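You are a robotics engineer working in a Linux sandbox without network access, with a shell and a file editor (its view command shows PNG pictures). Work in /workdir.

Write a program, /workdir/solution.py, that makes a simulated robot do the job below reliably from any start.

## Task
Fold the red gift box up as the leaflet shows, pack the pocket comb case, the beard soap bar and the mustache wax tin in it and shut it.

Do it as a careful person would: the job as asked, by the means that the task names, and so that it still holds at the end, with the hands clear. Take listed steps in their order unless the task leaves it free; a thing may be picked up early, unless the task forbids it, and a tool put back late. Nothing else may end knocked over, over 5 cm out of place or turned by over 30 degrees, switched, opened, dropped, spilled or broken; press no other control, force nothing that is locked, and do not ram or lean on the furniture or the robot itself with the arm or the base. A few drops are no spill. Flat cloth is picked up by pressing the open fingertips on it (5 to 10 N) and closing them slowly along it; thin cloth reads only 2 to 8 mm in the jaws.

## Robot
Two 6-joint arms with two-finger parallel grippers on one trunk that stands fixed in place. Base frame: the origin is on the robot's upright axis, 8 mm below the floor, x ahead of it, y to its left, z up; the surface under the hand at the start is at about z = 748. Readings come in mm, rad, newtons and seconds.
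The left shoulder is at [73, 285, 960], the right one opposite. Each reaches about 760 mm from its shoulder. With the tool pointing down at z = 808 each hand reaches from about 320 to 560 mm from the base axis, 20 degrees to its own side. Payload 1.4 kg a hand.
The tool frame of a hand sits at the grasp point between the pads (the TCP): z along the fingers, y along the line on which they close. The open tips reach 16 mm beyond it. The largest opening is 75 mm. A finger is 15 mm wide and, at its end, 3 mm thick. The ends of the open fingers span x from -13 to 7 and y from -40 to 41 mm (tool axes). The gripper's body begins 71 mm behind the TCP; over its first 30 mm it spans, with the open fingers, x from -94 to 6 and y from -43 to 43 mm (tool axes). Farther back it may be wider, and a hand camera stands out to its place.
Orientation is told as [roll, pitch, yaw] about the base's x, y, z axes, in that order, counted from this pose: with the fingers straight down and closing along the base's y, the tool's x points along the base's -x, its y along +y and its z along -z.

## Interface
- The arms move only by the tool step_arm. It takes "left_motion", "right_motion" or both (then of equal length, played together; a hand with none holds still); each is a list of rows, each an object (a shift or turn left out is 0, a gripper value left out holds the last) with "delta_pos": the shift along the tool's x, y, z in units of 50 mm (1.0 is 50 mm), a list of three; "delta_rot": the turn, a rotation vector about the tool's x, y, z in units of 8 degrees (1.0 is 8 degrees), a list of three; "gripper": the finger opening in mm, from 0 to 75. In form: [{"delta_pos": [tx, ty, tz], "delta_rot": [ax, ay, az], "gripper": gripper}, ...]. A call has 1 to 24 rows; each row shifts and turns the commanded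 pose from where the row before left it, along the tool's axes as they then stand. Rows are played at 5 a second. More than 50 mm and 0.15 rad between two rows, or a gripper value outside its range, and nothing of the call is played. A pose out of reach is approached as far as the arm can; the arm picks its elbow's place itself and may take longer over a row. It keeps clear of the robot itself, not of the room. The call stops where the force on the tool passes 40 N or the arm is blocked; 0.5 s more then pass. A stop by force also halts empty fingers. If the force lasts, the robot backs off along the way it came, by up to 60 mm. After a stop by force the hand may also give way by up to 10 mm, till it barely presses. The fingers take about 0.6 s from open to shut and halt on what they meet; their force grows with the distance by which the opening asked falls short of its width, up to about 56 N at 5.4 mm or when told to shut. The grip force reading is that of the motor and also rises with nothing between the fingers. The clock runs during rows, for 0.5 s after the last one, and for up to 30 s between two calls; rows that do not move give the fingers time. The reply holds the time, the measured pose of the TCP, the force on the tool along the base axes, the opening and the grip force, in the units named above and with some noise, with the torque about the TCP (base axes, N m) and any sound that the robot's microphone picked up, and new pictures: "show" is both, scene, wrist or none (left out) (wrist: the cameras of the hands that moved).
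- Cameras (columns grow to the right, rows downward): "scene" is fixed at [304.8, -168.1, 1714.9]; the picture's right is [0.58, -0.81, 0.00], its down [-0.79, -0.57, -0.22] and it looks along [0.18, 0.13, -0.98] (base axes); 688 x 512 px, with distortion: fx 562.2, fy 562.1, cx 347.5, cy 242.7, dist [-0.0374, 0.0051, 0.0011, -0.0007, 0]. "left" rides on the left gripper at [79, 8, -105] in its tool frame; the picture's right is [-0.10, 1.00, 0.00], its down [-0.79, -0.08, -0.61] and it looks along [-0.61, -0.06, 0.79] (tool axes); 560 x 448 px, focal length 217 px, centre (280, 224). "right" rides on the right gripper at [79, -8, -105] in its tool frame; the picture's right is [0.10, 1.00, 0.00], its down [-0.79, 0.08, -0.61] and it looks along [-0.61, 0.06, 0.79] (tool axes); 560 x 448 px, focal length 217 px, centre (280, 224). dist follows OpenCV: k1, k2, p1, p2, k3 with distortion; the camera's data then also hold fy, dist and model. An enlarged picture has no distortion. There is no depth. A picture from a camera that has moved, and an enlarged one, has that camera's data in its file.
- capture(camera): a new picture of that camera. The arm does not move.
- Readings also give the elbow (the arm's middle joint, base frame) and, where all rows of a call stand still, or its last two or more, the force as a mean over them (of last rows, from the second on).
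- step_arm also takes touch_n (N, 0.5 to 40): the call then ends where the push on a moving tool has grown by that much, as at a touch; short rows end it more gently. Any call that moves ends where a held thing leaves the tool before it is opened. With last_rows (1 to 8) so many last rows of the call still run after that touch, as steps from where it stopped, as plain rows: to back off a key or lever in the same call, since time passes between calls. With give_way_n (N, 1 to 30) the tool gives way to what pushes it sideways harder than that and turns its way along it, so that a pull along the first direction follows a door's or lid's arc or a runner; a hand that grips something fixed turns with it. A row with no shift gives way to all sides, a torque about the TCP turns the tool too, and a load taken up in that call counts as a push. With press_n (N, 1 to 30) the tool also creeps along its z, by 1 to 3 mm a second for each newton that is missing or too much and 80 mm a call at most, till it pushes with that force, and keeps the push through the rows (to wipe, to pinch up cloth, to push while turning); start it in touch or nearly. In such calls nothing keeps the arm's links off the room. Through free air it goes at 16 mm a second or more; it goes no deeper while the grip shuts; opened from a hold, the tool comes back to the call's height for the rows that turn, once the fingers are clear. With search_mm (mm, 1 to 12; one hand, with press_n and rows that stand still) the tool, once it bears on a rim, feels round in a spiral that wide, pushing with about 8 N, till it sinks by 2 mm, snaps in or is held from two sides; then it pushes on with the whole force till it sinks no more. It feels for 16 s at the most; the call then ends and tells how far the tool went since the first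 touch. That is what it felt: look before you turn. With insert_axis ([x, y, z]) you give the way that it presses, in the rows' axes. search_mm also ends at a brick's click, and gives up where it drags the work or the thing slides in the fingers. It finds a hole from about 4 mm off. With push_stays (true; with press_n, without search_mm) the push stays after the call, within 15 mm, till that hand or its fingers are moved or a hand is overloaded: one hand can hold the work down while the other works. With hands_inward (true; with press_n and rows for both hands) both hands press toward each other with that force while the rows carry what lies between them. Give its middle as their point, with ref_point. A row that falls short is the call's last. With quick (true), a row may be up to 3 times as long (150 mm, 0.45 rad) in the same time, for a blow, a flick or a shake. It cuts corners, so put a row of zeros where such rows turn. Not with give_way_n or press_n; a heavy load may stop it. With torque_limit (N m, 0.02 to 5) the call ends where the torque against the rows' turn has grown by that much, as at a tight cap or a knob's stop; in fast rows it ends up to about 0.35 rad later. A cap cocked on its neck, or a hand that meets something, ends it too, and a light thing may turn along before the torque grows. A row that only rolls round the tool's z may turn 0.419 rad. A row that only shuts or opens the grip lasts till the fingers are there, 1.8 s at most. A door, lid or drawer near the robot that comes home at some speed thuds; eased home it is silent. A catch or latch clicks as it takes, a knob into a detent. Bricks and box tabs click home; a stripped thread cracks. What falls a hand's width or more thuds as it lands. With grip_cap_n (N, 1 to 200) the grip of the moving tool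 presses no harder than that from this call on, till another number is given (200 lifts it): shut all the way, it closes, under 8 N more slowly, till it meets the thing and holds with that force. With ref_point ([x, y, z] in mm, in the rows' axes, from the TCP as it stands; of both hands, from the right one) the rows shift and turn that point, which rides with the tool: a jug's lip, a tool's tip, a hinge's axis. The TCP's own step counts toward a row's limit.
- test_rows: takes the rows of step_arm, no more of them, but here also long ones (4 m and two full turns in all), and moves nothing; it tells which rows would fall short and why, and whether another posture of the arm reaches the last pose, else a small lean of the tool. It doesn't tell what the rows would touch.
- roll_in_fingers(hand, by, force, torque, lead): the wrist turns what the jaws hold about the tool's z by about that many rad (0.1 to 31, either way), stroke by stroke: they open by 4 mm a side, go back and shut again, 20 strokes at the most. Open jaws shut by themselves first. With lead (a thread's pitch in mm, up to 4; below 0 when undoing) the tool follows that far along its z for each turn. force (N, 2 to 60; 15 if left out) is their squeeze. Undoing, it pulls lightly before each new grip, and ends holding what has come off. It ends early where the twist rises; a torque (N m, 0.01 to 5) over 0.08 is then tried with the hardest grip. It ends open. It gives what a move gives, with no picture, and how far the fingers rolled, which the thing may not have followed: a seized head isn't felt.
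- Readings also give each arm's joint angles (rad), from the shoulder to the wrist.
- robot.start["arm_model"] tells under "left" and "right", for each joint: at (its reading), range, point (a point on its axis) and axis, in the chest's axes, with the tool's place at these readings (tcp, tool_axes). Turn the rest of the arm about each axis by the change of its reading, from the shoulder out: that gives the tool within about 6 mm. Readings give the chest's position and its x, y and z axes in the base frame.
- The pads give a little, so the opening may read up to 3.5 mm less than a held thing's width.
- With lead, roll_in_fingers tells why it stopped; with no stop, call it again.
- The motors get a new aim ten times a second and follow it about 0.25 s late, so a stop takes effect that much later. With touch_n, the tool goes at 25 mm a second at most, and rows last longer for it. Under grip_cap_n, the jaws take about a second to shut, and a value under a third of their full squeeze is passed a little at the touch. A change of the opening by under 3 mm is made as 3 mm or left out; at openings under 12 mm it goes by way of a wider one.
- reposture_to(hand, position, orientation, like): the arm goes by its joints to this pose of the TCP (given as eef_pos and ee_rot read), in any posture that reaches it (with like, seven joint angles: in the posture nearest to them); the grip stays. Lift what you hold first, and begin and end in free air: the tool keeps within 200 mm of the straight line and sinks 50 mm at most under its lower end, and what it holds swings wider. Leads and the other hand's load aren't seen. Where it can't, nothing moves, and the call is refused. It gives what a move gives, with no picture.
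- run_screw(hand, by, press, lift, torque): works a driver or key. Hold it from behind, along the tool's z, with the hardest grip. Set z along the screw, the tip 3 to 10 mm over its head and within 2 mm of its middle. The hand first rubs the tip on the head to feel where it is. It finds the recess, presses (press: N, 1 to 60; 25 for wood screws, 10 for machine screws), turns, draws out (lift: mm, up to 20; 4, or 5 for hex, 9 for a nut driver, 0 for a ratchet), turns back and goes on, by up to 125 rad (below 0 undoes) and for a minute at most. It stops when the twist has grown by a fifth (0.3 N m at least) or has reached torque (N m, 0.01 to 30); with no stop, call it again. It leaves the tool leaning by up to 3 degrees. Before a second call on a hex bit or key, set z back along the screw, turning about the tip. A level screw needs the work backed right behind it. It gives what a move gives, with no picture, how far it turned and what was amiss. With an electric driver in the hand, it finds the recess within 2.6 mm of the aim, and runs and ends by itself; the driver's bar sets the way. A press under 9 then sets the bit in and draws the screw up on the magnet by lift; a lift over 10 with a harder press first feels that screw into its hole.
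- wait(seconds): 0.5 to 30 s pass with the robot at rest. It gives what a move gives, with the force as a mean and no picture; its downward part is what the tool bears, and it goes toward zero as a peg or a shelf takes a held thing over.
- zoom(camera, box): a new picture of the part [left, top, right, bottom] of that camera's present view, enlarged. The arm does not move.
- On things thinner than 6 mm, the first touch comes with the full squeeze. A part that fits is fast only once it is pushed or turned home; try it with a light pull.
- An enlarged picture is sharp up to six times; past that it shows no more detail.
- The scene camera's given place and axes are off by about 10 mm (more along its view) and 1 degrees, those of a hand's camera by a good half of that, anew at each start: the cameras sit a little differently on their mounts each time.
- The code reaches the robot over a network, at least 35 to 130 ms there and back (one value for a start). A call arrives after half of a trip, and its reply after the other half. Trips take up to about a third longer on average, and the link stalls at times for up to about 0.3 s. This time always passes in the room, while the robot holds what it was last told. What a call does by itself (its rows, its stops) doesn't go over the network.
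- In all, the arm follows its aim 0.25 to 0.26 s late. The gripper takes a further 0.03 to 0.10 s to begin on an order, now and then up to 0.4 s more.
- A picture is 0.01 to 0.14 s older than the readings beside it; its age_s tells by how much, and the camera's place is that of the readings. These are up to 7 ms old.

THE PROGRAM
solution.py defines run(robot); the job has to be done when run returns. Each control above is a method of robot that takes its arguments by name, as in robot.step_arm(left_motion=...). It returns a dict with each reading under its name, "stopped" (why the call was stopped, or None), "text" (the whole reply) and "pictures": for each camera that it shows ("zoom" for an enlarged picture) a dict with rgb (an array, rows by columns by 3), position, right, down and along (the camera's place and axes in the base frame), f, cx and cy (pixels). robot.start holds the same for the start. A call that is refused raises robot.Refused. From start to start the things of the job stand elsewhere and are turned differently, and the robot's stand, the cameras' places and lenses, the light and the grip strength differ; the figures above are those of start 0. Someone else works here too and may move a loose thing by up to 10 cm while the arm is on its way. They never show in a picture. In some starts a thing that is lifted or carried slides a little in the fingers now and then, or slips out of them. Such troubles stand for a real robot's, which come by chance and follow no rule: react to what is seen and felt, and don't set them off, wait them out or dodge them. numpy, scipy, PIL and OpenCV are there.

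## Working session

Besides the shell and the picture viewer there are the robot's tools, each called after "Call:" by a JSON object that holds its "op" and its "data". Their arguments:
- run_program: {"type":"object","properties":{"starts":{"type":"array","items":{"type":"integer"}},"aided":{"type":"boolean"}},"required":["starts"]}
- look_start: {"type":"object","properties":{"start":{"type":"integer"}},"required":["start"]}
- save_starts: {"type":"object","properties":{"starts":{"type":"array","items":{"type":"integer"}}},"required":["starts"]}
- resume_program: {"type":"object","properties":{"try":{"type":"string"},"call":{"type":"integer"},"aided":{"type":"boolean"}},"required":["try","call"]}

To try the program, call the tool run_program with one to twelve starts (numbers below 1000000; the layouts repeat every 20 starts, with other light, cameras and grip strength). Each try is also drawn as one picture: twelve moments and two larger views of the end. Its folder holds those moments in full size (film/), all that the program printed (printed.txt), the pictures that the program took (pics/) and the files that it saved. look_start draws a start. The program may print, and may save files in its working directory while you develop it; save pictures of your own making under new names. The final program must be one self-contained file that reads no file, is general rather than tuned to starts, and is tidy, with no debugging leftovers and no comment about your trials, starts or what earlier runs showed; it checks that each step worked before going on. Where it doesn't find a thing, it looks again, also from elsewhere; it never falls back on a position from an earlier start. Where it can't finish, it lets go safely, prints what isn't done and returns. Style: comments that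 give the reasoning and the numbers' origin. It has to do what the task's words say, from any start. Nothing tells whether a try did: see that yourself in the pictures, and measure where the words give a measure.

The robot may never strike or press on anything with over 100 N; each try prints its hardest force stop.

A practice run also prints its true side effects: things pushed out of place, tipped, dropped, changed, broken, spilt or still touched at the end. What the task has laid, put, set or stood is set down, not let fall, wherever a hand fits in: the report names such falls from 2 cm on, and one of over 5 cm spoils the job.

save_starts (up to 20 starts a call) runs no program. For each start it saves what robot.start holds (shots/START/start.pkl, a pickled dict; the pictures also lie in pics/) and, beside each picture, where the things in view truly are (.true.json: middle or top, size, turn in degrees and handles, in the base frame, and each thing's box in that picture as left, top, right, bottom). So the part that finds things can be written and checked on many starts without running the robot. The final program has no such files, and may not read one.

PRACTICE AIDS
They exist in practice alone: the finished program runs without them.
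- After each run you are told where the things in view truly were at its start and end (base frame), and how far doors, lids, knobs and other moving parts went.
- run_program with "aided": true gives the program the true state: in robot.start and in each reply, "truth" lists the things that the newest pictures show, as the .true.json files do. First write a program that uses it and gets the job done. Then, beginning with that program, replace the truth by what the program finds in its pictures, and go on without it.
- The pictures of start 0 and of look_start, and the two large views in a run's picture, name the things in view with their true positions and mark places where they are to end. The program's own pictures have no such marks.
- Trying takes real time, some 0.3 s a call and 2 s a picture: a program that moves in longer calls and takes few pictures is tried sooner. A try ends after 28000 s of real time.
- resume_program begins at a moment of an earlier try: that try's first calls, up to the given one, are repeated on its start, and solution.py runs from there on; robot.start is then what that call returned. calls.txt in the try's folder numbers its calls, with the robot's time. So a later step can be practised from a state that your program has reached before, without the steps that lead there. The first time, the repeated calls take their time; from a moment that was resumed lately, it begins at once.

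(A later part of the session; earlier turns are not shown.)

```bash
cd /workdir/dev; cat kin.py box.py see.py dry.py
```

```text
import numpy as np
from scipy.spatial.transform import Rotation as Rot

def rotv(v): return Rot.from_rotvec(v).as_matrix()
def logr(R): return Rot.from_matrix(R).as_rotvec()
def pose(R=None, p=(0, 0, 0)):
    T = np.eye(4)
    if R is not None: T[:3, :3] = R
    T[:3, 3] = p
    return T
def unit(v):
    v = np.asarray(v, float); return v / np.linalg.norm(v)
DOWN = np.diag([-1., 1., -1.])
def read_pose(r, h):
    return pose(Rot.from_euler('xyz', r[h + '_ee_rot']).as_matrix() @ DOWN, r[h + '_eef_pos'])
def tool(z, x=None, y=None):
    z = unit(z)
    if x is not None:
        x = unit(np.asarray(x, float) - z * np.dot(x, z)); y = np.cross(z, x)
    else:
        y = unit(np.asarray(y, float) - z * np.dot(y, z)); x = np.cross(y, z)
    return np.c_[x, y, z]
REAL = [0, 1, 3, 4, 5, 6]
class Chain:
    def __init__(s, m, chest=(0, 0, 960)):
        c = np.array(chest, float)
        s.q0 = np.array(m['at'])[REAL]; s.lim = np.array(m['range'])[REAL]
        s.pt = np.array(m['point'])[REAL] + c
        s.ax = np.array([unit(a) for a in np.array(m['axis'])[REAL]])
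        u, _, vt = np.linalg.svd(np.array(m['tool_axes']).T)
        s.T0 = pose(u @ vt, np.array(m['tcp']) + c)
    def fk(s, q, jac=False):
        T = np.eye(4); A = []; P = []
        for a, p, d in zip(s.ax, s.pt, np.asarray(q) - s.q0):
            A.append(T[:3, :3] @ a); P.append(T[:3, :3] @ p + T[:3, 3])
            R = rotv(a * d); T = T @ pose(R, p - R @ p)
        T = T @ s.T0
        if not jac: return T
        A = np.array(A); P = np.array(P)
        return T, np.vstack([np.cross(A, T[:3, 3] - P).T, A.T]), P
    def ik(s, T, q):
        q = np.array(q, float); W = np.array([1, 1, 1, 200, 200, 200.])
        for _ in range(60):
            C, J, _ = s.fk(q, True)
            e = np.r_[T[:3, 3] - C[:3, 3], logr(T[:3, :3] @ C[:3, :3].T)] * W
            if np.linalg.norm(e) < 0.02: break
            J = J * W[:, None]
            d = np.linalg.solve(J.T @ J + 25 * np.eye(6), J.T @ e)
            q = np.clip(q + d * min(1, 0.4 / np.abs(d).max()), s.lim[:, 0], s.lim[:, 1])
        return q, np.linalg.norm(e)
def between(A, B, t):
    return pose(A[:3, :3] @ rotv(t * logr(A[:3, :3].T @ B[:3, :3])), A[:3, 3] + t * (B[:3, 3] - A[:3, 3]))
def row(A, B, g=None):
    D = np.linalg.inv(A) @ B
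    r = {'delta_pos': (D[:3, 3] / 50).tolist(), 'delta_rot': (logr(D[:3, :3]) / np.radians(8)).tolist()}
    if g is not None: r['gripper'] = float(g)
    return r
def mirror(P): return [(-u,v) for u,v in P[::-1]]
def both(P): return P+mirror(P)
EAR=[(86,58),(133.5,58),(137.4,62),(137.4,96.3),(112.5,110.3),(86,112)]
PANELS={'base':(None,None,None,both([(88.3,-56),(88.3,56)])),
 'front':('base',(0,-56),(-1,0),[(0,-102.6),(7.6,-105.8),(10.8,-113.4),(86,-113.4),(86,-56),(-86,-56),(-86,-113.4),(-10.8,-113.4),(-7.6,-105.8)]),
 'back':('base',(0,56),(1,0),both([(86,56),(86,114.3)])),
 'lid':('back',(0,114.3),(1,0),both([(80,114.3),(80,223.7)])),
 'tuck':('lid',(0,223.7),(1,0),both([(75.7,223.7),(75.7,253.5),(74.1,261.9),(69.2,269.2),(62.2,273.9),(53.8,275.6)]))}
for h,k in (('left',-1),('right',1)):
    for n,par,u,P in [('front ear','front',86,[(a,-b) for a,b in EAR[::-1]]),('back ear','back',86,EAR),
        ('outer','base',88.3,[(88.3,-56.7),(146.4,-56.7),(146.4,56.7),(88.3,56.7)]),
        ('top',h+' outer',146.4,[(146.4,-53.7),(151,-53.5),(151,53.5),(146.4,53.7)]),
        ('inner',h+' top',151,[(151,-53.5),(206.8,-50.7),(206.8,50.7),(151,53.5)]),
        ('wing','lid',80,[(80,116),(86.6,116.8),(95.9,120.9),(104.2,127.1),(113,136.6),(121.5,148.5),(129.5,162.1),(129.5,201),(80,218.6)])]:
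        PANELS[h+' '+n]=(par,(k*u,0),(0,-k),P if k>0 else mirror(P))
def fold(ang):
    T={}
    for n,(par,p,a,_) in PANELS.items():
        if par is None: T[n]=np.eye(4); continue
        R=rotv(np.r_[a,0]*np.radians(ang.get(n,0))); p=np.r_[p,1.]
        T[n]=T[par]@pose(R,p-R@p)
    return T
from scipy.optimize import least_squares
inv=np.linalg.inv
HALF=[(10.8,-113.4),(86,-113.4),(86,-112),(112.4,-110.2),(137.4,-96.2),(137.4,-62),(133.5,-58),(133.5,-56.7),(146.4,-56.7),(146.4,-53.7),(206.8,-50.7),(206.8,-40),(208,-39),(208,-20),(206.8,-19),(206.8,19),(208,20),(208,39),(206.8,40),(206.8,50.7),(146.4,53.7),(146.4,56.7),(133.5,56.7),(133.5,58),(137.4,62),(137.4,96.3),(112.5,110.3),(86,112.1),(86.6,116.8),(95.9,120.9),(104.2,127.1),(113,136.6),(121.5,148.5),(129.5,162.1),(129.5,201),(80,218.6),(80,223.7),(75.7,223.7),(75.8,253.5),(74.1,261.9),(69.2,269.2),(62.2,273.9),(53.8,275.6)]
OUTLINE=np.array(both(HALF))
def edge_points(poly,step=4):
    P=[];N=[]
    for a,b in zip(poly[:-1],poly[1:]):
        L=np.linalg.norm(b-a)
        if L<8 or abs(a[0])==208: continue
        d=(b-a)/L
        for t in np.linspace(2,L-2,max(2,int(L/step))): P.append(np.r_[a+d*t,0]);N.append([d[1],-d[0],0])
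    return np.array(P),np.array(N)
EDGE,NORMAL=edge_points(OUTLINE)
def given(pic):
    u,_,vt=np.linalg.svd(np.c_[pic['right'],pic['down'],pic['along']]); return pose(u@vt,pic['position'])
def flat(x,y,z,yaw): return pose(rd([0,0,1],yaw),(x,y,z))
class View:
    def __init__(s,pic,T):
        s.T=T; s.f=pic['f']; s.c=np.array([pic['cx'],pic['cy']])-.5; s.rgb=cv2.GaussianBlur(pic['rgb'].astype('f'),(0,0),.7)
    def project(s,X,T=None):
        T=s.T if T is None else T; d=(X-T[:3,3])@T[:3,:3]
        return s.c+s.f*d[...,:2]/np.maximum(d[...,2:],1)
    def colour(s,uv):
        uv=np.clip(uv,-9,9999).astype('f'); return cv2.remap(s.rgb,uv[...,0],uv[...,1],cv2.INTER_LINEAR)
    def plan(s,xs,ys,z):
        return s.colour(s.project(np.stack(np.meshgrid(xs,ys,[z]),-1)[:,:,0]))
def is_red(c): return (c[...,0]>1.7*c[...,1])&(c[...,0]>35)
def spot_blank(view,zs,yaws,near,reach):
    xs,ys=[c+np.arange(-reach-300,reach+301,5.) for c in near[:2]]; best=(-1e9,None)
    for z in zs:
        c=view.plan(xs,ys,z); red=is_red(c)
        if not red.any(): continue
        vote=red-1.*(~red&(c[...,1]>.8*np.median(c[red,0])))
        for yaw in yaws:
            m=np.zeros((121,121),'f'); cv2.fillPoly(m,[np.int32(np.round(OUTLINE@rd([0,0,1],yaw)[:2,:2].T/5+60))],1)
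            _,sc,_,(i,j)=cv2.minMaxLoc(cv2.matchTemplate(vote.astype('f'),2*m-cv2.dilate(m,np.ones((7,7))),cv2.TM_CCORR))
            if sc>best[0]: best=(sc,flat(xs[i+60],ys[j+60],z,yaw))
    return best
def find_edges(view,uv,n,reach):
    s=np.arange(-reach-3,reach+3.01,.5); V=view.colour(uv[:,None]+n[:,None]*s[None,:,None]); a=V[:,:-10];b=V[:,10:]; G=V[...,1]
    ok=is_red(a)&(b[...,0]<1.45*b[...,1])&(b[...,1]>.7*a[...,0])
    sc=(G[:,6:-4]-G[:,4:-6])*ok/(1+(s[5:-5]/reach)**2); k=sc.argmax(1)
    d=np.maximum(np.diff(G[np.arange(len(k))[:,None],k[:,None]+np.arange(11)],axis=1),0)**2
    return uv+n*(s[k]+.38+(d*(np.arange(10)*.5+.25)).sum(1)/(d.sum(1)+1e-6))[:,None],sc.max(1)>4
def image_normals(view,X,out,along):
    uv=view.project(X); n=view.project(X+out)-uv; t=view.project(X+along)-uv
    t/=np.linalg.norm(t,axis=1)[:,None]+1e-9; n-=t*(n*t).sum(1)[:,None]
    return uv,n/(np.linalg.norm(n,axis=1)[:,None]+1e-9)
def nudge(T,x): return T@pose(rotv(np.radians(x[3:])),x[:3])
def locate_camera(view,B,reaches=(25,20,14,8,4,3)):
    for reach in reaches:
        S=EDGE.copy(); S[:,2]=np.where(((app(inv(B),view.T[:3,3])-EDGE)*NORMAL).sum(1)>0,0,1.6); X=app(B,S)
        uv,n=image_normals(view,X,NORMAL@B[:3,:3].T,np.cross([0,0,1],NORMAL)@B[:3,:3].T)
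        m,g=find_edges(view,uv,n,reach)
        if g.sum()<50: return None
        r=least_squares(lambda x:np.r_[((view.project(X[g],nudge(view.T,x))-m[g])*n[g]).sum(1),x*.01*reach],np.zeros(6),loss='cauchy',f_scale=reach/6); view.T=nudge(view.T,r.x)
    e=np.abs(r.fun[:-6]); view.q=(int(g.sum()),round(np.median(e),2),round((e<.7).mean(),2))
    return inv(r.jac.T@r.jac)*.5**2 if (e<.7).mean()>.8 else None
def scene_view(x,c=None,r=None):
    sc=x.sc; H,W=sc['rgb'].shape[:2]; box=[0,0,W,H]
    if c is not None:
        d=app(inv(x.fix@given(sc)),c); u,v=sc['f']*d[:2]/d[2]+[sc['cx'],sc['cy']]; h=min(H/2,sc['f']*r/d[2]); w=h*W/H
        u=np.clip(u,w,W-w); v=np.clip(v,h,H-h); box=[int(u-w),int(v-h),int(u+w),int(v+h)]
    r=x.robot.zoom(camera='scene',box=box); x.r={**x.r,**r}; x.calls+=1; pic=r['pictures']['zoom']; x.log('scene',pic)
    return View(pic,x.fix@given(pic))
def park(x,hands=HANDS,at=(250,450)):
    x.go(swing=True,**{h:pose(DOWN,(at[0],at[1]*(1 if h=='left' else -1),965)) for h in hands})
def survey(x):
    v=scene_view(x); sc,B=spot_blank(v,[740],range(-180,180,5),(380,-40),200)
    v=scene_view(x,app(B,(0,60,0)),265); T0=v.T; ok=locate_camera(v,B) is not None
    A=T0@inv(v.T)@B; x.B=flat(*A[:3,3],np.degrees(np.arctan2(A[1,0],A[0,0]))); x.fix=x.B@inv(A)@x.fix
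    print('survey',sc,v.q,x.B[:3,3],np.degrees(logr(x.fix[:3,:3]))); return ok
POSES=[((150,0,150),(270,8,0)),((140,20,140),(330,15,330)),((150,-30,140),(225,15,320)),((140,30,130),(20,20,0)),
 ((150,80,75),(270,22,290)),((110,60,75),(270,60,352)),((120,30,70),(245,60,335)),((90,20,65),(300,45,330)),((90,-60,60),(360,25,350)),((90,30,60),(360,45,330)),((170,0,60),(360,42,360)),((120,30,60),(360,32,300)),((120,20,60),(270,36,290)),((190,10,60),(270,8,320))]
from scipy.spatial import cKDTree
def red_rim(view,n=260):
    """points where the largest red patch meets the table, with their outward normals (pixels)"""
    red=cv2.morphologyEx(is_red(view.rgb).astype('u1'),cv2.MORPH_CLOSE,np.ones((3,3)))
    cs=cv2.findContours(red,cv2.RETR_EXTERNAL,cv2.CHAIN_APPROX_NONE)[0]
    if not cs: return np.zeros((0,2)),np.zeros((0,2))
    c=max(cs,key=cv2.contourArea)[:,0].astype(float); t=np.roll(c,-4,0)-np.roll(c,4,0); k=slice(0,None,max(3,len(c)//n))
    nr=(t[:,::-1]*[-1,1]/(np.linalg.norm(t,axis=1)[:,None]+1e-9))[k]; m,g=find_edges(view,c[k],nr,2)
    return m[g],nr[g]
def on_plane(view,uv,T,z=0):
    d=np.c_[(uv-view.c)/view.f,np.ones(len(uv))]@T[:3,:3].T
    return T[:3,3]+d*((z-T[2,3])/np.minimum(d[:,2],-.02))[:,None]
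PRIOR=np.array([1,1,1,4,4,4,6,6,6,1,1,1,25,25,15,1.5,1.5])
class Calibration:
    def __init__(s,arm,B,M): s.arm=arm; s.B=B; s.M=M; s.p=np.zeros(17); s.shots=[]
    def unpack(s,p):
        p0=s.arm.ch.pt[0]
        return np.radians(p[:6]),pose(rotv(np.radians(np.r_[p[15:17],0])),p[12:15]+p0)@pose(None,-p0),nudge(s.M,p[6:12])
    def cameras(s,p):
        o,b,m=s.unpack(p); return [b@s.arm.ch.fk(q+o)@TIP@m for q,*_ in s.shots]
    def add(s,q,pic):
        v=View(pic,None); s.shots.append((q,v,*red_rim(v)))
    def rough(s,scales):
        for sc in scales:
            tree=cKDTree(np.c_[EDGE,NORMAL*(10+2*sc)]); pairs=[]
            for T,(q,v,uv,n) in zip(s.cameras(s.p),s.shots):
                T=inv(s.B)@T; X=on_plane(v,uv,T,1); t=on_plane(v,uv+n[:,::-1]*[1,-1],T,1)-X; N=np.cross(t,[0,0,1]); N/=np.linalg.norm(N,axis=1)[:,None]+1e-9
                d,j=tree.query(np.c_[X,N*(10+2*sc)]); g=d<10+4*sc; px=np.abs(((on_plane(v,uv+n,T,1)-X)*N).sum(1))
                pairs.append((v,uv[g],EDGE[j[g]],NORMAL[j[g]],sc*(.5+.5*px[g])))
            def res(p): return np.concatenate([((on_plane(v,uv,inv(s.B)@T,1)-E)*N).sum(1)/w for T,(v,uv,E,N,w) in zip(s.cameras(p),pairs)])
            r=res(s.p); J=np.array([(res(s.p+e*1e-3)-r)/1e-3 for e in np.eye(17)]).T; w=.3/(1+r**2)
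            s.p=s.p-np.linalg.solve(J.T*w@J+np.diag(PRIOR**-2.),J.T@(w*r)+s.p/PRIOR**2)
        s.arm.off,s.arm.base,s.arm.mount=s.unpack(s.p)
        return (np.abs(r)<1).sum()/sum(len(t[2]) for t in s.shots)
    def fine(s):
        W=[]
        for T,(q,v,*_) in zip(s.cameras(s.p),s.shots):
            v.T=T; cov=locate_camera(v,s.B,(6,4,3)); W.append(np.zeros((6,6)) if cov is None else inv(np.linalg.cholesky(cov+np.diag([.4,.4,.4,.1,.1,.1])**2)))
        def res(p):
            D=[inv(t[1].T)@T for T,t in zip(s.cameras(p),s.shots)]
            return np.r_[np.ravel([w@np.r_[d[:3,3],np.degrees(logr(d[:3,:3]))] for w,d in zip(W,D)]),p/PRIOR]
        r=least_squares(res,s.p,loss='soft_l1',f_scale=2); s.p=r.x; s.arm.off,s.arm.base,s.arm.mount=s.unpack(s.p); s.cov=inv(r.jac.T@r.jac)
        return sum(w.any() for w in W),np.sqrt(np.mean(r.fun[:-17]**2))
def calibrate(x):
    c=app(x.B,(0,50,0)); F=flat(360,.6*c[1],c[2],-90); C={}
    for i,(p,o) in enumerate(POSES):
        x.go(swing=True,**{h:F@pose(mir(k,ori(*o)),np.multiply(p,(k,1,1))) for h,k in zip(HANDS,(-1,1))},learn=True)
        x.play({h:[] for h in HANDS},show='wrist')
        for h,a in x.arm.items():
            pic=x.r['pictures'][h]; x.log(h,pic)
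            if i==0: C[h]=Calibration(a,x.B,inv(read_pose(x.r,h)@TIP)@given(pic))
            C[h].add(a.q+a.dq(a.q,a.way)-a.off,pic)
            if i==3: print(h,C[h].rough([40,40,30,30,20,20,14,10,7,5,3,2,2]))
    for h in HANDS: print(h,C[h].rough([10,7,5,3,2,2]),C[h].fine(),C[h].p)
    S=pose(None,np.mean([a.ch.pt[0]-app(a.base,a.ch.pt[0]) for a in x.arm.values()],0))
    x.B=S@x.B; x.fix=S@x.fix
    for a in x.arm.values(): a.base=S@a.base
# dry run of ../solution.py (experiments): checks reach, body and arm gaps, renders tagged steps
import sys,os,viz,fast,traceback
from kin import *
os.makedirs('/tmp/dry',exist_ok=True); os.chdir('/tmp/dry')
G={'__name__':'sol'}; exec(open('/workdir/solution.py').read(),G)
G['print']=lambda *a:None
X=G['X']; Rig=G['Rig']; ims=[]; want=sys.argv[1:]
def parts(s,h,q,g):
    a=s.arm[h]; T=a.tip(q); qt=q+a.dq(q,a.way)
    return viz.hand(T,g,h)+[viz.app(a.base,P) for P in viz.links(h,qt)]
def bodygap(ps):
    P=np.vstack(ps[:-2]); return np.hypot(np.maximum(P[:,0]-130,0),np.maximum(P[:,2]-830,0)).min()-42
def play(s,paths,grip={},free=(),**kw):
    n=max([len(p) for p in paths.values()]+[1]); cl=(999,);gap=(999,);body=999;low=999;flo=999;mg=(999,)
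    for k in range(n):
        for h,p in paths.items():
            a=s.arm[h]
            if p: a.goal,a.force,a.g=p[min(k,len(p)-1)]; a.q=a.goal
            m=np.degrees(np.minimum(a.q-a.ch.lim[:,0],a.ch.lim[:,1]-a.q)); mg=min(mg,(round(m.min()),h[0]+str(m.argmin()+1)))
        for h in grip: s.arm[h].g=grip[h]
        if k%3==2 or k==n-1:
            pp={h:parts(s,h,a.q,a.g) for h,a in s.arm.items()}
            gap=min(gap,viz.mind(pp['left'],pp['right'])); body=min(body,*[bodygap(p) for p in pp.values()])
            fl=min(min(P[:,2].min() for P in p)-s.B[2,3] for h,p in pp.items() if h in paths and s.arm[h].force[2]>-1) if any(s.arm[h].force[2]>-1 for h in paths) else 99; flo=min(flo,fl)
            for h in paths:
                a=s.arm[h]
                if len(paths[h])>1 and a.force[2]>-1: cl=min(cl,(*fast.full(h,np.linalg.inv(s.B)@a.tip(a.goal),int(a.g),A0[0],B=s.B,P=pp[h])[2],h[0],k,n))
            low=min(low,*[min(P[:,2].min() for P in p[6:])-s.B[2,3] for p in pp.values()])
    s.info=f'rows {n} joint {mg} gap {gap} body {body:.0f} low {low:.0f} tip {flo:.0f}'; s.pp=pp
    if gap[0]<15 or body<10 or low<10 or mg[0]<4 or flo<4: print('   WARN',s.info)
    if cl[0]<4 and A0[0]==s.ang and (not cl[1].startswith(('0:','4:','1:','5:')) or not kw): print('   HIT',cl,[f'{f.name}:{f.lineno}' for f in traceback.extract_stack()[1:-2]])
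    A0[0]=dict(s.ang)
    return True
A0=[{}]
def state(s,tag=''):
    ang=getattr(s,'ang',{}); pn=viz.panels(s.B,ang); hit=[]
    for h in s.pp:
        for n,P in pn.items():
            d=viz.mind(s.pp[h],[P])
            if d[0]<9 and n!='base': hit.append(f'{h[0]}{d[1]}:{n}={d[0]:.0f}')
    if os.environ.get('A'): print(tag,s.info,*hit)
    if tag.strip() in want:
        objs=[(P,(60,60,230) if 'ear' not in n and 'wing' not in n else (60,150,250)) for n,P in pn.items()]+[(P,(200,130,90) if h=='left' else (110,190,110)) for h in s.pp for P in s.pp[h]]
        im=np.hstack([viz.render(objs,viz.app(s.B,[0,20,70]),*v,sc=1.1,W=420,H=330) for v in eval(os.environ.get('V','((200,25),(180,89))'))]); viz.cv2.putText(im,tag,(5,15),0,.5,(0,0,0)); ims.append(im)
Rig.play=play; Rig.settle=lambda *a,**k:None; X.state=state; X.snap=X.save=lambda *a,**k:None
X.wait=lambda s,t,tag=None:None
G['hz']=G['hzp']=G['look']=lambda *a,**k:None
G['angs']=lambda x:{}
def drag(x,goal,*a,**k):
    d0(x,goal,*a,**k,n=1); x.B=pose(rotv([0,0,np.radians(goal[2])]),[goal[0],goal[1],x.B[2,3]])
d0=G.get('drag'); G['drag']=drag
class R: start=viz.ST
try: G['run'](R)
finally:
    if ims: viz.show(ims)
```

```bash
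cd /workdir/dev; cat fast.py srch.py r8.py viz.py; cat ../runs/092_start2/o.txt; ls ../runs/092_start2 ../runs/092_start2/film
```

```text
from srch import *
from scipy.spatial import ConvexHull
from functools import lru_cache
def eqs(P):
    return np.unique(np.round(ConvexHull(P).equations,4),axis=0)
@lru_cache(None)
def heq(g,h): return [eqs(P) for P in hand(np.eye(4),g,h)+[cyl(np.array([-44,0,-135.]),np.array([-44,0,-200.]),40)]]
def samp(poly):
    P=np.array(poly,float); out=[np.linspace(a,b,int(np.linalg.norm(b-a)/5)+2) for a,b in zip(P,np.roll(P,-1,0))]
    G=np.mgrid[P[:,0].min():P[:,0].max():7,P[:,1].min():P[:,1].max():7].reshape(2,-1).T
    out.append(G[[cv2.pointPolygonTest(P.astype('f'),tuple(p),False)>0 for p in G]]); o=np.vstack(out); return np.c_[o,np.ones(len(o))]
SP={n:samp(PANELS[n][3]) for n in PANELS}
def clear(h,T,g,ang,skip=(),tipskip=()):
    F=fold(ang); Ti=np.linalg.inv(T); best=(99,'')
    for n in PANELS:
        if n in skip or n=='base' or F[n][2,2]>.995 and abs(F[n][2,3])<3: continue
        X_=app(Ti@F[n],SP[n])
        for i,E in enumerate(heq(g,h)):
            if n in tipskip and i in (0,4): continue
            best=min(best,(round(float((X_@E[:,:3].T+E[:,3]).max(1).min()-1),1),f'{i}:{n}'))
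    return best
def opt(f,x0,sig,n=25,pop=16,seed=0):
    rs=np.random.RandomState(seed); x0=np.array(x0,float); b=f(x0); sig=np.array(sig,float)
    with mp.Pool() as p:
        for i in range(n):
            C=[np.round(x0+sig*rs.randn(len(x0))*(rs.rand(len(x0))<.5)*(1-.7*i/n)) for _ in range(pop)]
            for c,r in zip(C,p.map(f,C)):
                if r[0]>b[0]: x0,b=c,r
    print(x0.astype(int).tolist(),round(b[0],1)); [print('  ',l) for l in b[1]]
def soft(v): return -np.log(np.exp(-np.array(v)/3).sum())*3
def full(h,T,g,ang,skip=(),tipskip=(),B=B0,P=None):
    P,d=parts(h,T,g,B) if P is None else (P,0); cl=clear(h,T,g,ang,skip,tipskip); F=fold(ang)
    for i in (12,13,14):
        a,b=P[i][:10].mean(0),P[i][10:].mean(0); r=np.linalg.norm(P[i][0]-a); L=np.linalg.norm(b-a); e=(b-a)/L
        for n in ('lid','tuck','left wing','right wing'):
            X_=app(B@F[n],SP[n])-a; t=X_@e; rr=np.linalg.norm(X_-t[:,None]*e,axis=1)-r; tt=np.abs(t-L/2)-L/2
            cl=min(cl,(round(float(np.where((rr>0)&(tt>0),np.hypot(rr,tt),np.maximum(rr,tt)).min()),1),f'{i}:{n}'))
    return P,d,cl
from viz import *
exec(open('/workdir/dev/prim.py').read())
import itertools,multiprocessing as mp
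B0=BB(385,0)
def parts(h,T,g,B=B0):
    a=ARM[h]; T=B@T; q,e=a.ch.ik(T@np.linalg.inv(TIP),a.ch.q0*[1,1,1,1,1,0])
    m=np.degrees(np.minimum(q-a.ch.lim[:,0],a.ch.lim[:,1]-q)); P=hand(T,g,h)+links(h,q); V=np.vstack(P[:-2])
    return P,dict(jm=m.min() if e<1 else -9,body=np.hypot(np.maximum(V[:,0]-130,0),np.maximum(V[:,2]-830,0)).min()-42,low=min(p[:,2].min() for p in P[6:])-B[2,3])
def ev(h,Ts,g,others,angs_,skip=(),k0=0):
    o=dict(jm=999,body=999,low=999,gap=999,card=999);w=''
    for T in Ts:
        P,d=parts(h,T,g)
        for k in d: o[k]=min(o[k],d[k])
        if o['jm']<5 or o['low']<5: return -99,o,''
        for Q in others: o['gap']=min(o['gap'],mind(P,Q)[0])
        for an in angs_:
            pn={n:p for n,p in panels(B0,an).items() if n not in skip and p[:,2].max()>B0[2,3]+5}
            m=mind(P[k0:3]+P[3+k0:],list(pn.values()))
            if m[0]<o['card']: o['card']=m[0]; w=f'{m[1]}:{list(pn)[m[2]]}'
    return min(o['jm']*2,o['body'],o['low'],o['gap'],o['card']*1.5),o,w
def best(f,cands,n=6):
    cands=list(cands)
    with mp.Pool() as p: R=p.starmap(f,cands)
    for c,r in sorted(zip(cands,R),key=lambda t:-t[1][0])[:n]: print(c,{k:int(v) for k,v in r[1].items()},r[2])
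from fast import *
ang={'back':90,'front':90,'lid':-8,'left wing':92,'right wing':92}
for h in HANDS:
    for n in ('outer','top','inner','front ear','back ear'): ang[h+' '+n]=90
def f(p):
    R=mir(-1,O(*p)); o=[]
    for q in ((-20,59,25),(-150,75,50)):
        P,d,cl=full('left',at(q,R,(7,0,0)),0,ang,tipskip=('back',)); o+=[round(min(d.values())),cl]
    return min(o[0],o[2],3*o[1][0]+10),p,o
with mp.Pool() as p: print(*sorted(p.map(f,list(itertools.product((35,45,55,65),(-10,0,5,10),(-5,0,5,10,20)))))[::-1][:8],sep='\n')
import sys,pickle,cv2
sys.path.insert(0,'/workdir/dev')
from kin import *
from scipy.spatial import ConvexHull
for f in ('arm','x','box'): exec(open(f'/workdir/dev/{f}.py').read())
del print
ST=pickle.load(open('/workdir/shots/2/start.pkl','rb'))
ARM={h:Arm(h,ST) for h in HANDS}
SEC=[(0,-7,7,0,3),(30,-33,7,1.2,10),(57,-57,7,2.5,21),(73,-90,7,3,29),(87,-93,7,3,29)]
def cyl(a,b,r):
    d=unit(b-a);e=unit(np.cross(d,[.3,.5,.81]));f=np.cross(d,e)
    return np.array([p+r*(e*np.cos(t)+f*np.sin(t)) for p in (a,b) for t in np.arange(10)*np.pi/5])
def bx(lo,hi): return np.array([[x,y,z] for x in (lo[0],hi[0]) for y in (lo[1],hi[1]) for z in (lo[2],hi[2])],float)
def hand(T,g,h):
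    H=[]
    for s in (1,-1):
        for A in zip(SEC,SEC[1:]): H.append(np.array([[x,s*(g/2+y),-d] for d,x0,x1,y0,y1 in A for x in (x0,x1) for y in (y0,y1)],float))
    s=1 if h=='left' else -1
    H+=[bx((-93,-43,-108),(7,43,-87)),cyl(np.array([-43,0,-102.]),np.array([-43,0,-160.]),29),bx((-20,s*8-5,-132),(80,s*8+5,-122)),bx((75,s*9-12,-143),(102,s*9+12,-115))]
    return [app(T,p) for p in H]
def links(h,q):
    T,J,P=ARM[h].ch.fk(q,True);A=J[3:].T; w=app(T,[-44,0,-167.]); d=unit(P[4]-w)
    return [cyl(w-d*32,w+d*85,31),cyl(P[3]-A[3]*38,P[3]+A[3]*38,33),cyl(P[3],w+d*45,28),cyl(P[2],P[3],30),cyl(P[1],P[2],35)]
def panels(B,ang):
    F=fold(ang); return {n:app(B@F[n],[(u,v,z) for u,v in PANELS[n][3] for z in (0,2)]) for n in PANELS}
def dist(A,Bp):
    x=A[0]-Bp[0]
    for _ in range(60):
        s=A[np.argmin(A@x)]-Bp[np.argmax(Bp@x)]; d=x-s; gap=x@d
        if gap<1e-2*np.linalg.norm(x)*10 or x@x<.25: break
        x=x-min(1,gap/(d@d))*d
    return np.linalg.norm(x)
def mind(As,Bs):
    c=lambda P:(P.mean(0),np.linalg.norm(P-P.mean(0),axis=1).max())
    ca=[c(a) for a in As];cb=[c(b) for b in Bs];best=(1e9,)
    for l,i,j in sorted((np.linalg.norm(a[0]-b[0])-a[1]-b[1],i,j) for i,a in enumerate(ca) for j,b in enumerate(cb)):
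        if l>best[0]: break
        best=min(best,(round(float(dist(As[i],Bs[j])),1),i,j))
    return best
def render(objs,c,az,el,sc=1.3,W=520,H=420):
    az,el=np.radians([az,el]); e=np.array([np.cos(az)*np.cos(el),np.sin(az)*np.cos(el),np.sin(el)]); r=np.array([-np.sin(az),np.cos(az),0]); u=np.cross(e,r)
    im=np.full((H,W,3),225,np.uint8);Z=np.full((H,W),-1e9); yy,xx=np.mgrid[:H,:W]
    for P,col in objs:
        Q=np.c_[W/2+sc*(P-c)@r,H/2-sc*(P-c)@u,sc*(P-c)@e]; hl=ConvexHull(Q,qhull_options='QJ')
        for t,n in zip(hl.simplices,hl.equations):
            if n[2]<.02: continue
            x0,y0=np.clip(Q[t,:2].min(0).astype(int),0,[W,H]);x1,y1=np.clip(Q[t,:2].max(0).astype(int)+2,0,[W,H])
            if x1<=x0 or y1<=y0: continue
            m=np.zeros((y1-y0,x1-x0),np.uint8);cv2.fillConvexPoly(m,np.round(Q[t,:2]-[x0,y0]).astype(np.int32),1); sl=np.s_[y0:y1,x0:x1]
            z=np.clip(-(n[0]*xx[sl]+n[1]*yy[sl]+n[3])/n[2],Q[t,2].min(),Q[t,2].max());m=(m>0)&(z>Z[sl]);Z[sl][m]=z[m]
            im[sl][m]=np.array(col)*(.6+.4*(n[:3]@unit([.4,-.6,.7])))
    return im
def scene(B,ang,name='',views=((200,25),(180,89)),**hs):
    objs=[(P,(60,60,230) if 'ear' not in n and 'wing' not in n else (60,150,250)) for n,P in panels(B,ang).items()];parts={};txt=name
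    for h,(T,g) in hs.items():
        a=ARM[h]; T=B@T; q,e=a.ch.ik(T@np.linalg.inv(TIP),a.ch.q0*[1,1,1,1,1,0]); parts[h]=hand(T,g,h)+links(h,q)
        objs+=[(P,(200,130,90) if h=='left' else (110,190,110)) for P in parts[h]]
        mg=np.minimum(q-a.ch.lim[:,0],a.ch.lim[:,1]-q)
        txt+=f' | {h[0]} ik{e:.0f} j{mg.argmin()+1}:{np.degrees(mg.min()):.0f} low{min(P[:,2].min() for P in parts[h][1:4]+parts[h][5:])-B[2,3]:.0f} body{mind(parts[h][:-2],[bx((-150,-450,600),(130,450,830))])[0]-42:.0f}'
    if len(parts)==2: txt+=f' gap{mind(parts["left"],parts["right"])}'
    print(txt)
    im=np.hstack([render(objs,app(B,[0,20,70]),*v) for v in views]) if views else None
    if views: cv2.putText(im,name,(5,15),0,.5,(0,0,0))
    return im
def show(ims,c=2):
    while len(ims)%c: ims.append(ims[0]*0)
    cv2.imwrite('/workdir/v/a.png',np.vstack([np.hstack(ims[i:i+c]) for i in range(0,len(ims),c)]))
def BB(x,y,yaw=-90): return pose(rotv([0,0,np.radians(yaw)]),[x,y,740])
551 th L[-72.8 -55.5  57.3] g0 F[ 0 -2 16] box[0 0 1] y-92 t0 Llg=88 Rlg=90 tk=77
556 at R[ -3.1  75.5 147.6] g0 F[ 0 -1  0] box[0 0 1] y-92 t0 Llg=88 Rlg=90 tk=77
557 l R[ -4.7 -18.2 118.8] g0 F[-1  1  2] box[0 0 1] y-92 t0 Llg=88 Rlg=90 l=52 tk=77
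559 re R[ -5.9  41.4 114.1] g0 F[ 0 -1  0] box[0 0 1] y-92 t0 Llg=88 Rlg=90 l=29 tk=77
560 l R[ 2.   9.6 90. ] g0 F[-2  3  1] box[0 0 1] y-92 t0 Llg=88 Rlg=90 l=59 tk=77
564 look L[-124.4  -79.5  122.2] g0 F[0 2 0] box[0 0 1] y-92 t0 Llg=88 Rlg=90 l=59 tk=77
569 at L[-13.5 -69.4 119.7] g0 F[ 0  0 -1] box[0 0 1] y-92 t0 Llg=88 Rlg=90 l=59 tk=77
570 c L[-19.3 -44.5  90.8] g0 F[-1 -2  0] R[ 1.6  8.8 89.2] g0 F[0 1 0] box[ 2 10  1] y-96 t0 Llg=88 Rlg=90 l=65 tk=90
571 c L[-17.6 -45.   77.4] g0 F[-1 -1  2] R[ 1.2  3.6 83.1] g0 F[0 2 0] box[ 2 11  1] y-97 t0 Llg=88 Rlg=90 l=71 tk=92
572 c L[-15.1 -48.8  67.2] g0 F[-1 -1  2] R[ 1.3 -1.8 76.4] g0 F[-1  3  0] box[ 2 11  1] y-97 t0 Llg=88 Rlg=90 l=78 tk=83
573 c L[-16.2 -53.   61.6] g0 F[0 1 1] R[ 1.4 -3.1 73.2] g0 F[0 2 0] box[ 2 11  1] y-97 t0 Llg=88 Rlg=90 l=81 tk=76
575 off L[-111.4  -72.   104.8] g0 F[ 1  1 -1] R[ 1.9 -2.7 73.2] g0 F[0 0 1] l=81 Llg=88 Rlg=90 tk=76
576 p R[ 1.6 -3.2 68.1] g0 F[0 1 1] l=85 Llg=88 Rlg=90 tk=74
577 p R[ 1.3 -3.8 64. ] g0 F[ 1 -1  8] l=87 Llg=88 Rlg=90 tk=58
578 p R[ 1.6 -4.7 63.2] g0 F[2 0 9] l=87 Llg=88 Rlg=90 tk=55
579 p R[ 2.4 -6.5 60.9] g0 F[ 2 -1 15] l=88 Llg=88 Rlg=90 tk=50
580 w R[ 2.4 -6.5 60.9] g0 F[ 1 -1 16] l=88 Llg=88 Rlg=90 tk=48
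581 up R[ -2.3  -0.3 123.7] g0 F[ 0  0 -2] l=56 Llg=88 Rlg=90 tk=62
582 end R[ -2.3  -0.3 123.7] g0 F[0 0 0] l=56 Llg=88 Rlg=90 tk=62
584  L[-436.7 -161.5  224.8] g0 F[ 1 -1 -1] R[ 452.2 -121.1  226.7] g0 F[1 2 0] box[ 2 11  1] y-97 t0 Llg=88 Rlg=90
../runs/092_start2:
calls.txt
film
film.png
jl.pkl
o.txt
pics
printed.txt
s574_in.png
s584_a.png
solution.py

../runs/092_start2/film:
00_966s.png
01_968s.png
02_984s.png
03_992s.png
04_1001s.png
05_1009s.png
06_1010s.png
07_1013s.png
08_1015s.png
09_1017s.png
10_1019s.png
11_1046s.png
```

View /workdir/runs/092_start2/film.png

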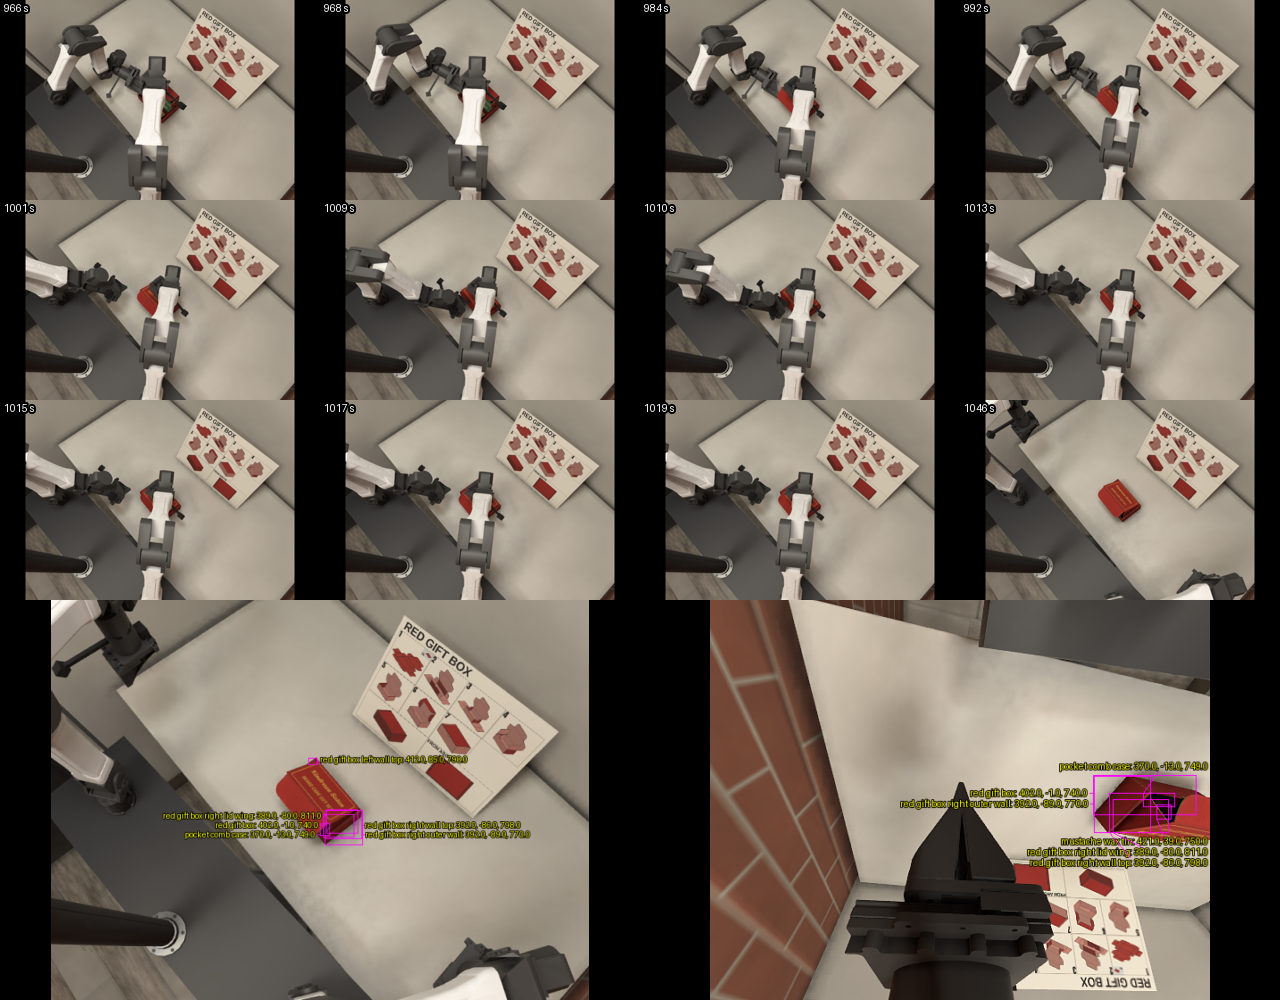

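```bash
cd /workdir; ls v
```

```text
a.png
m0.png
m12.png
m18.png
m6.png
rect.png
t2left.png
t2right.png
t4left.png
t4right.png
```

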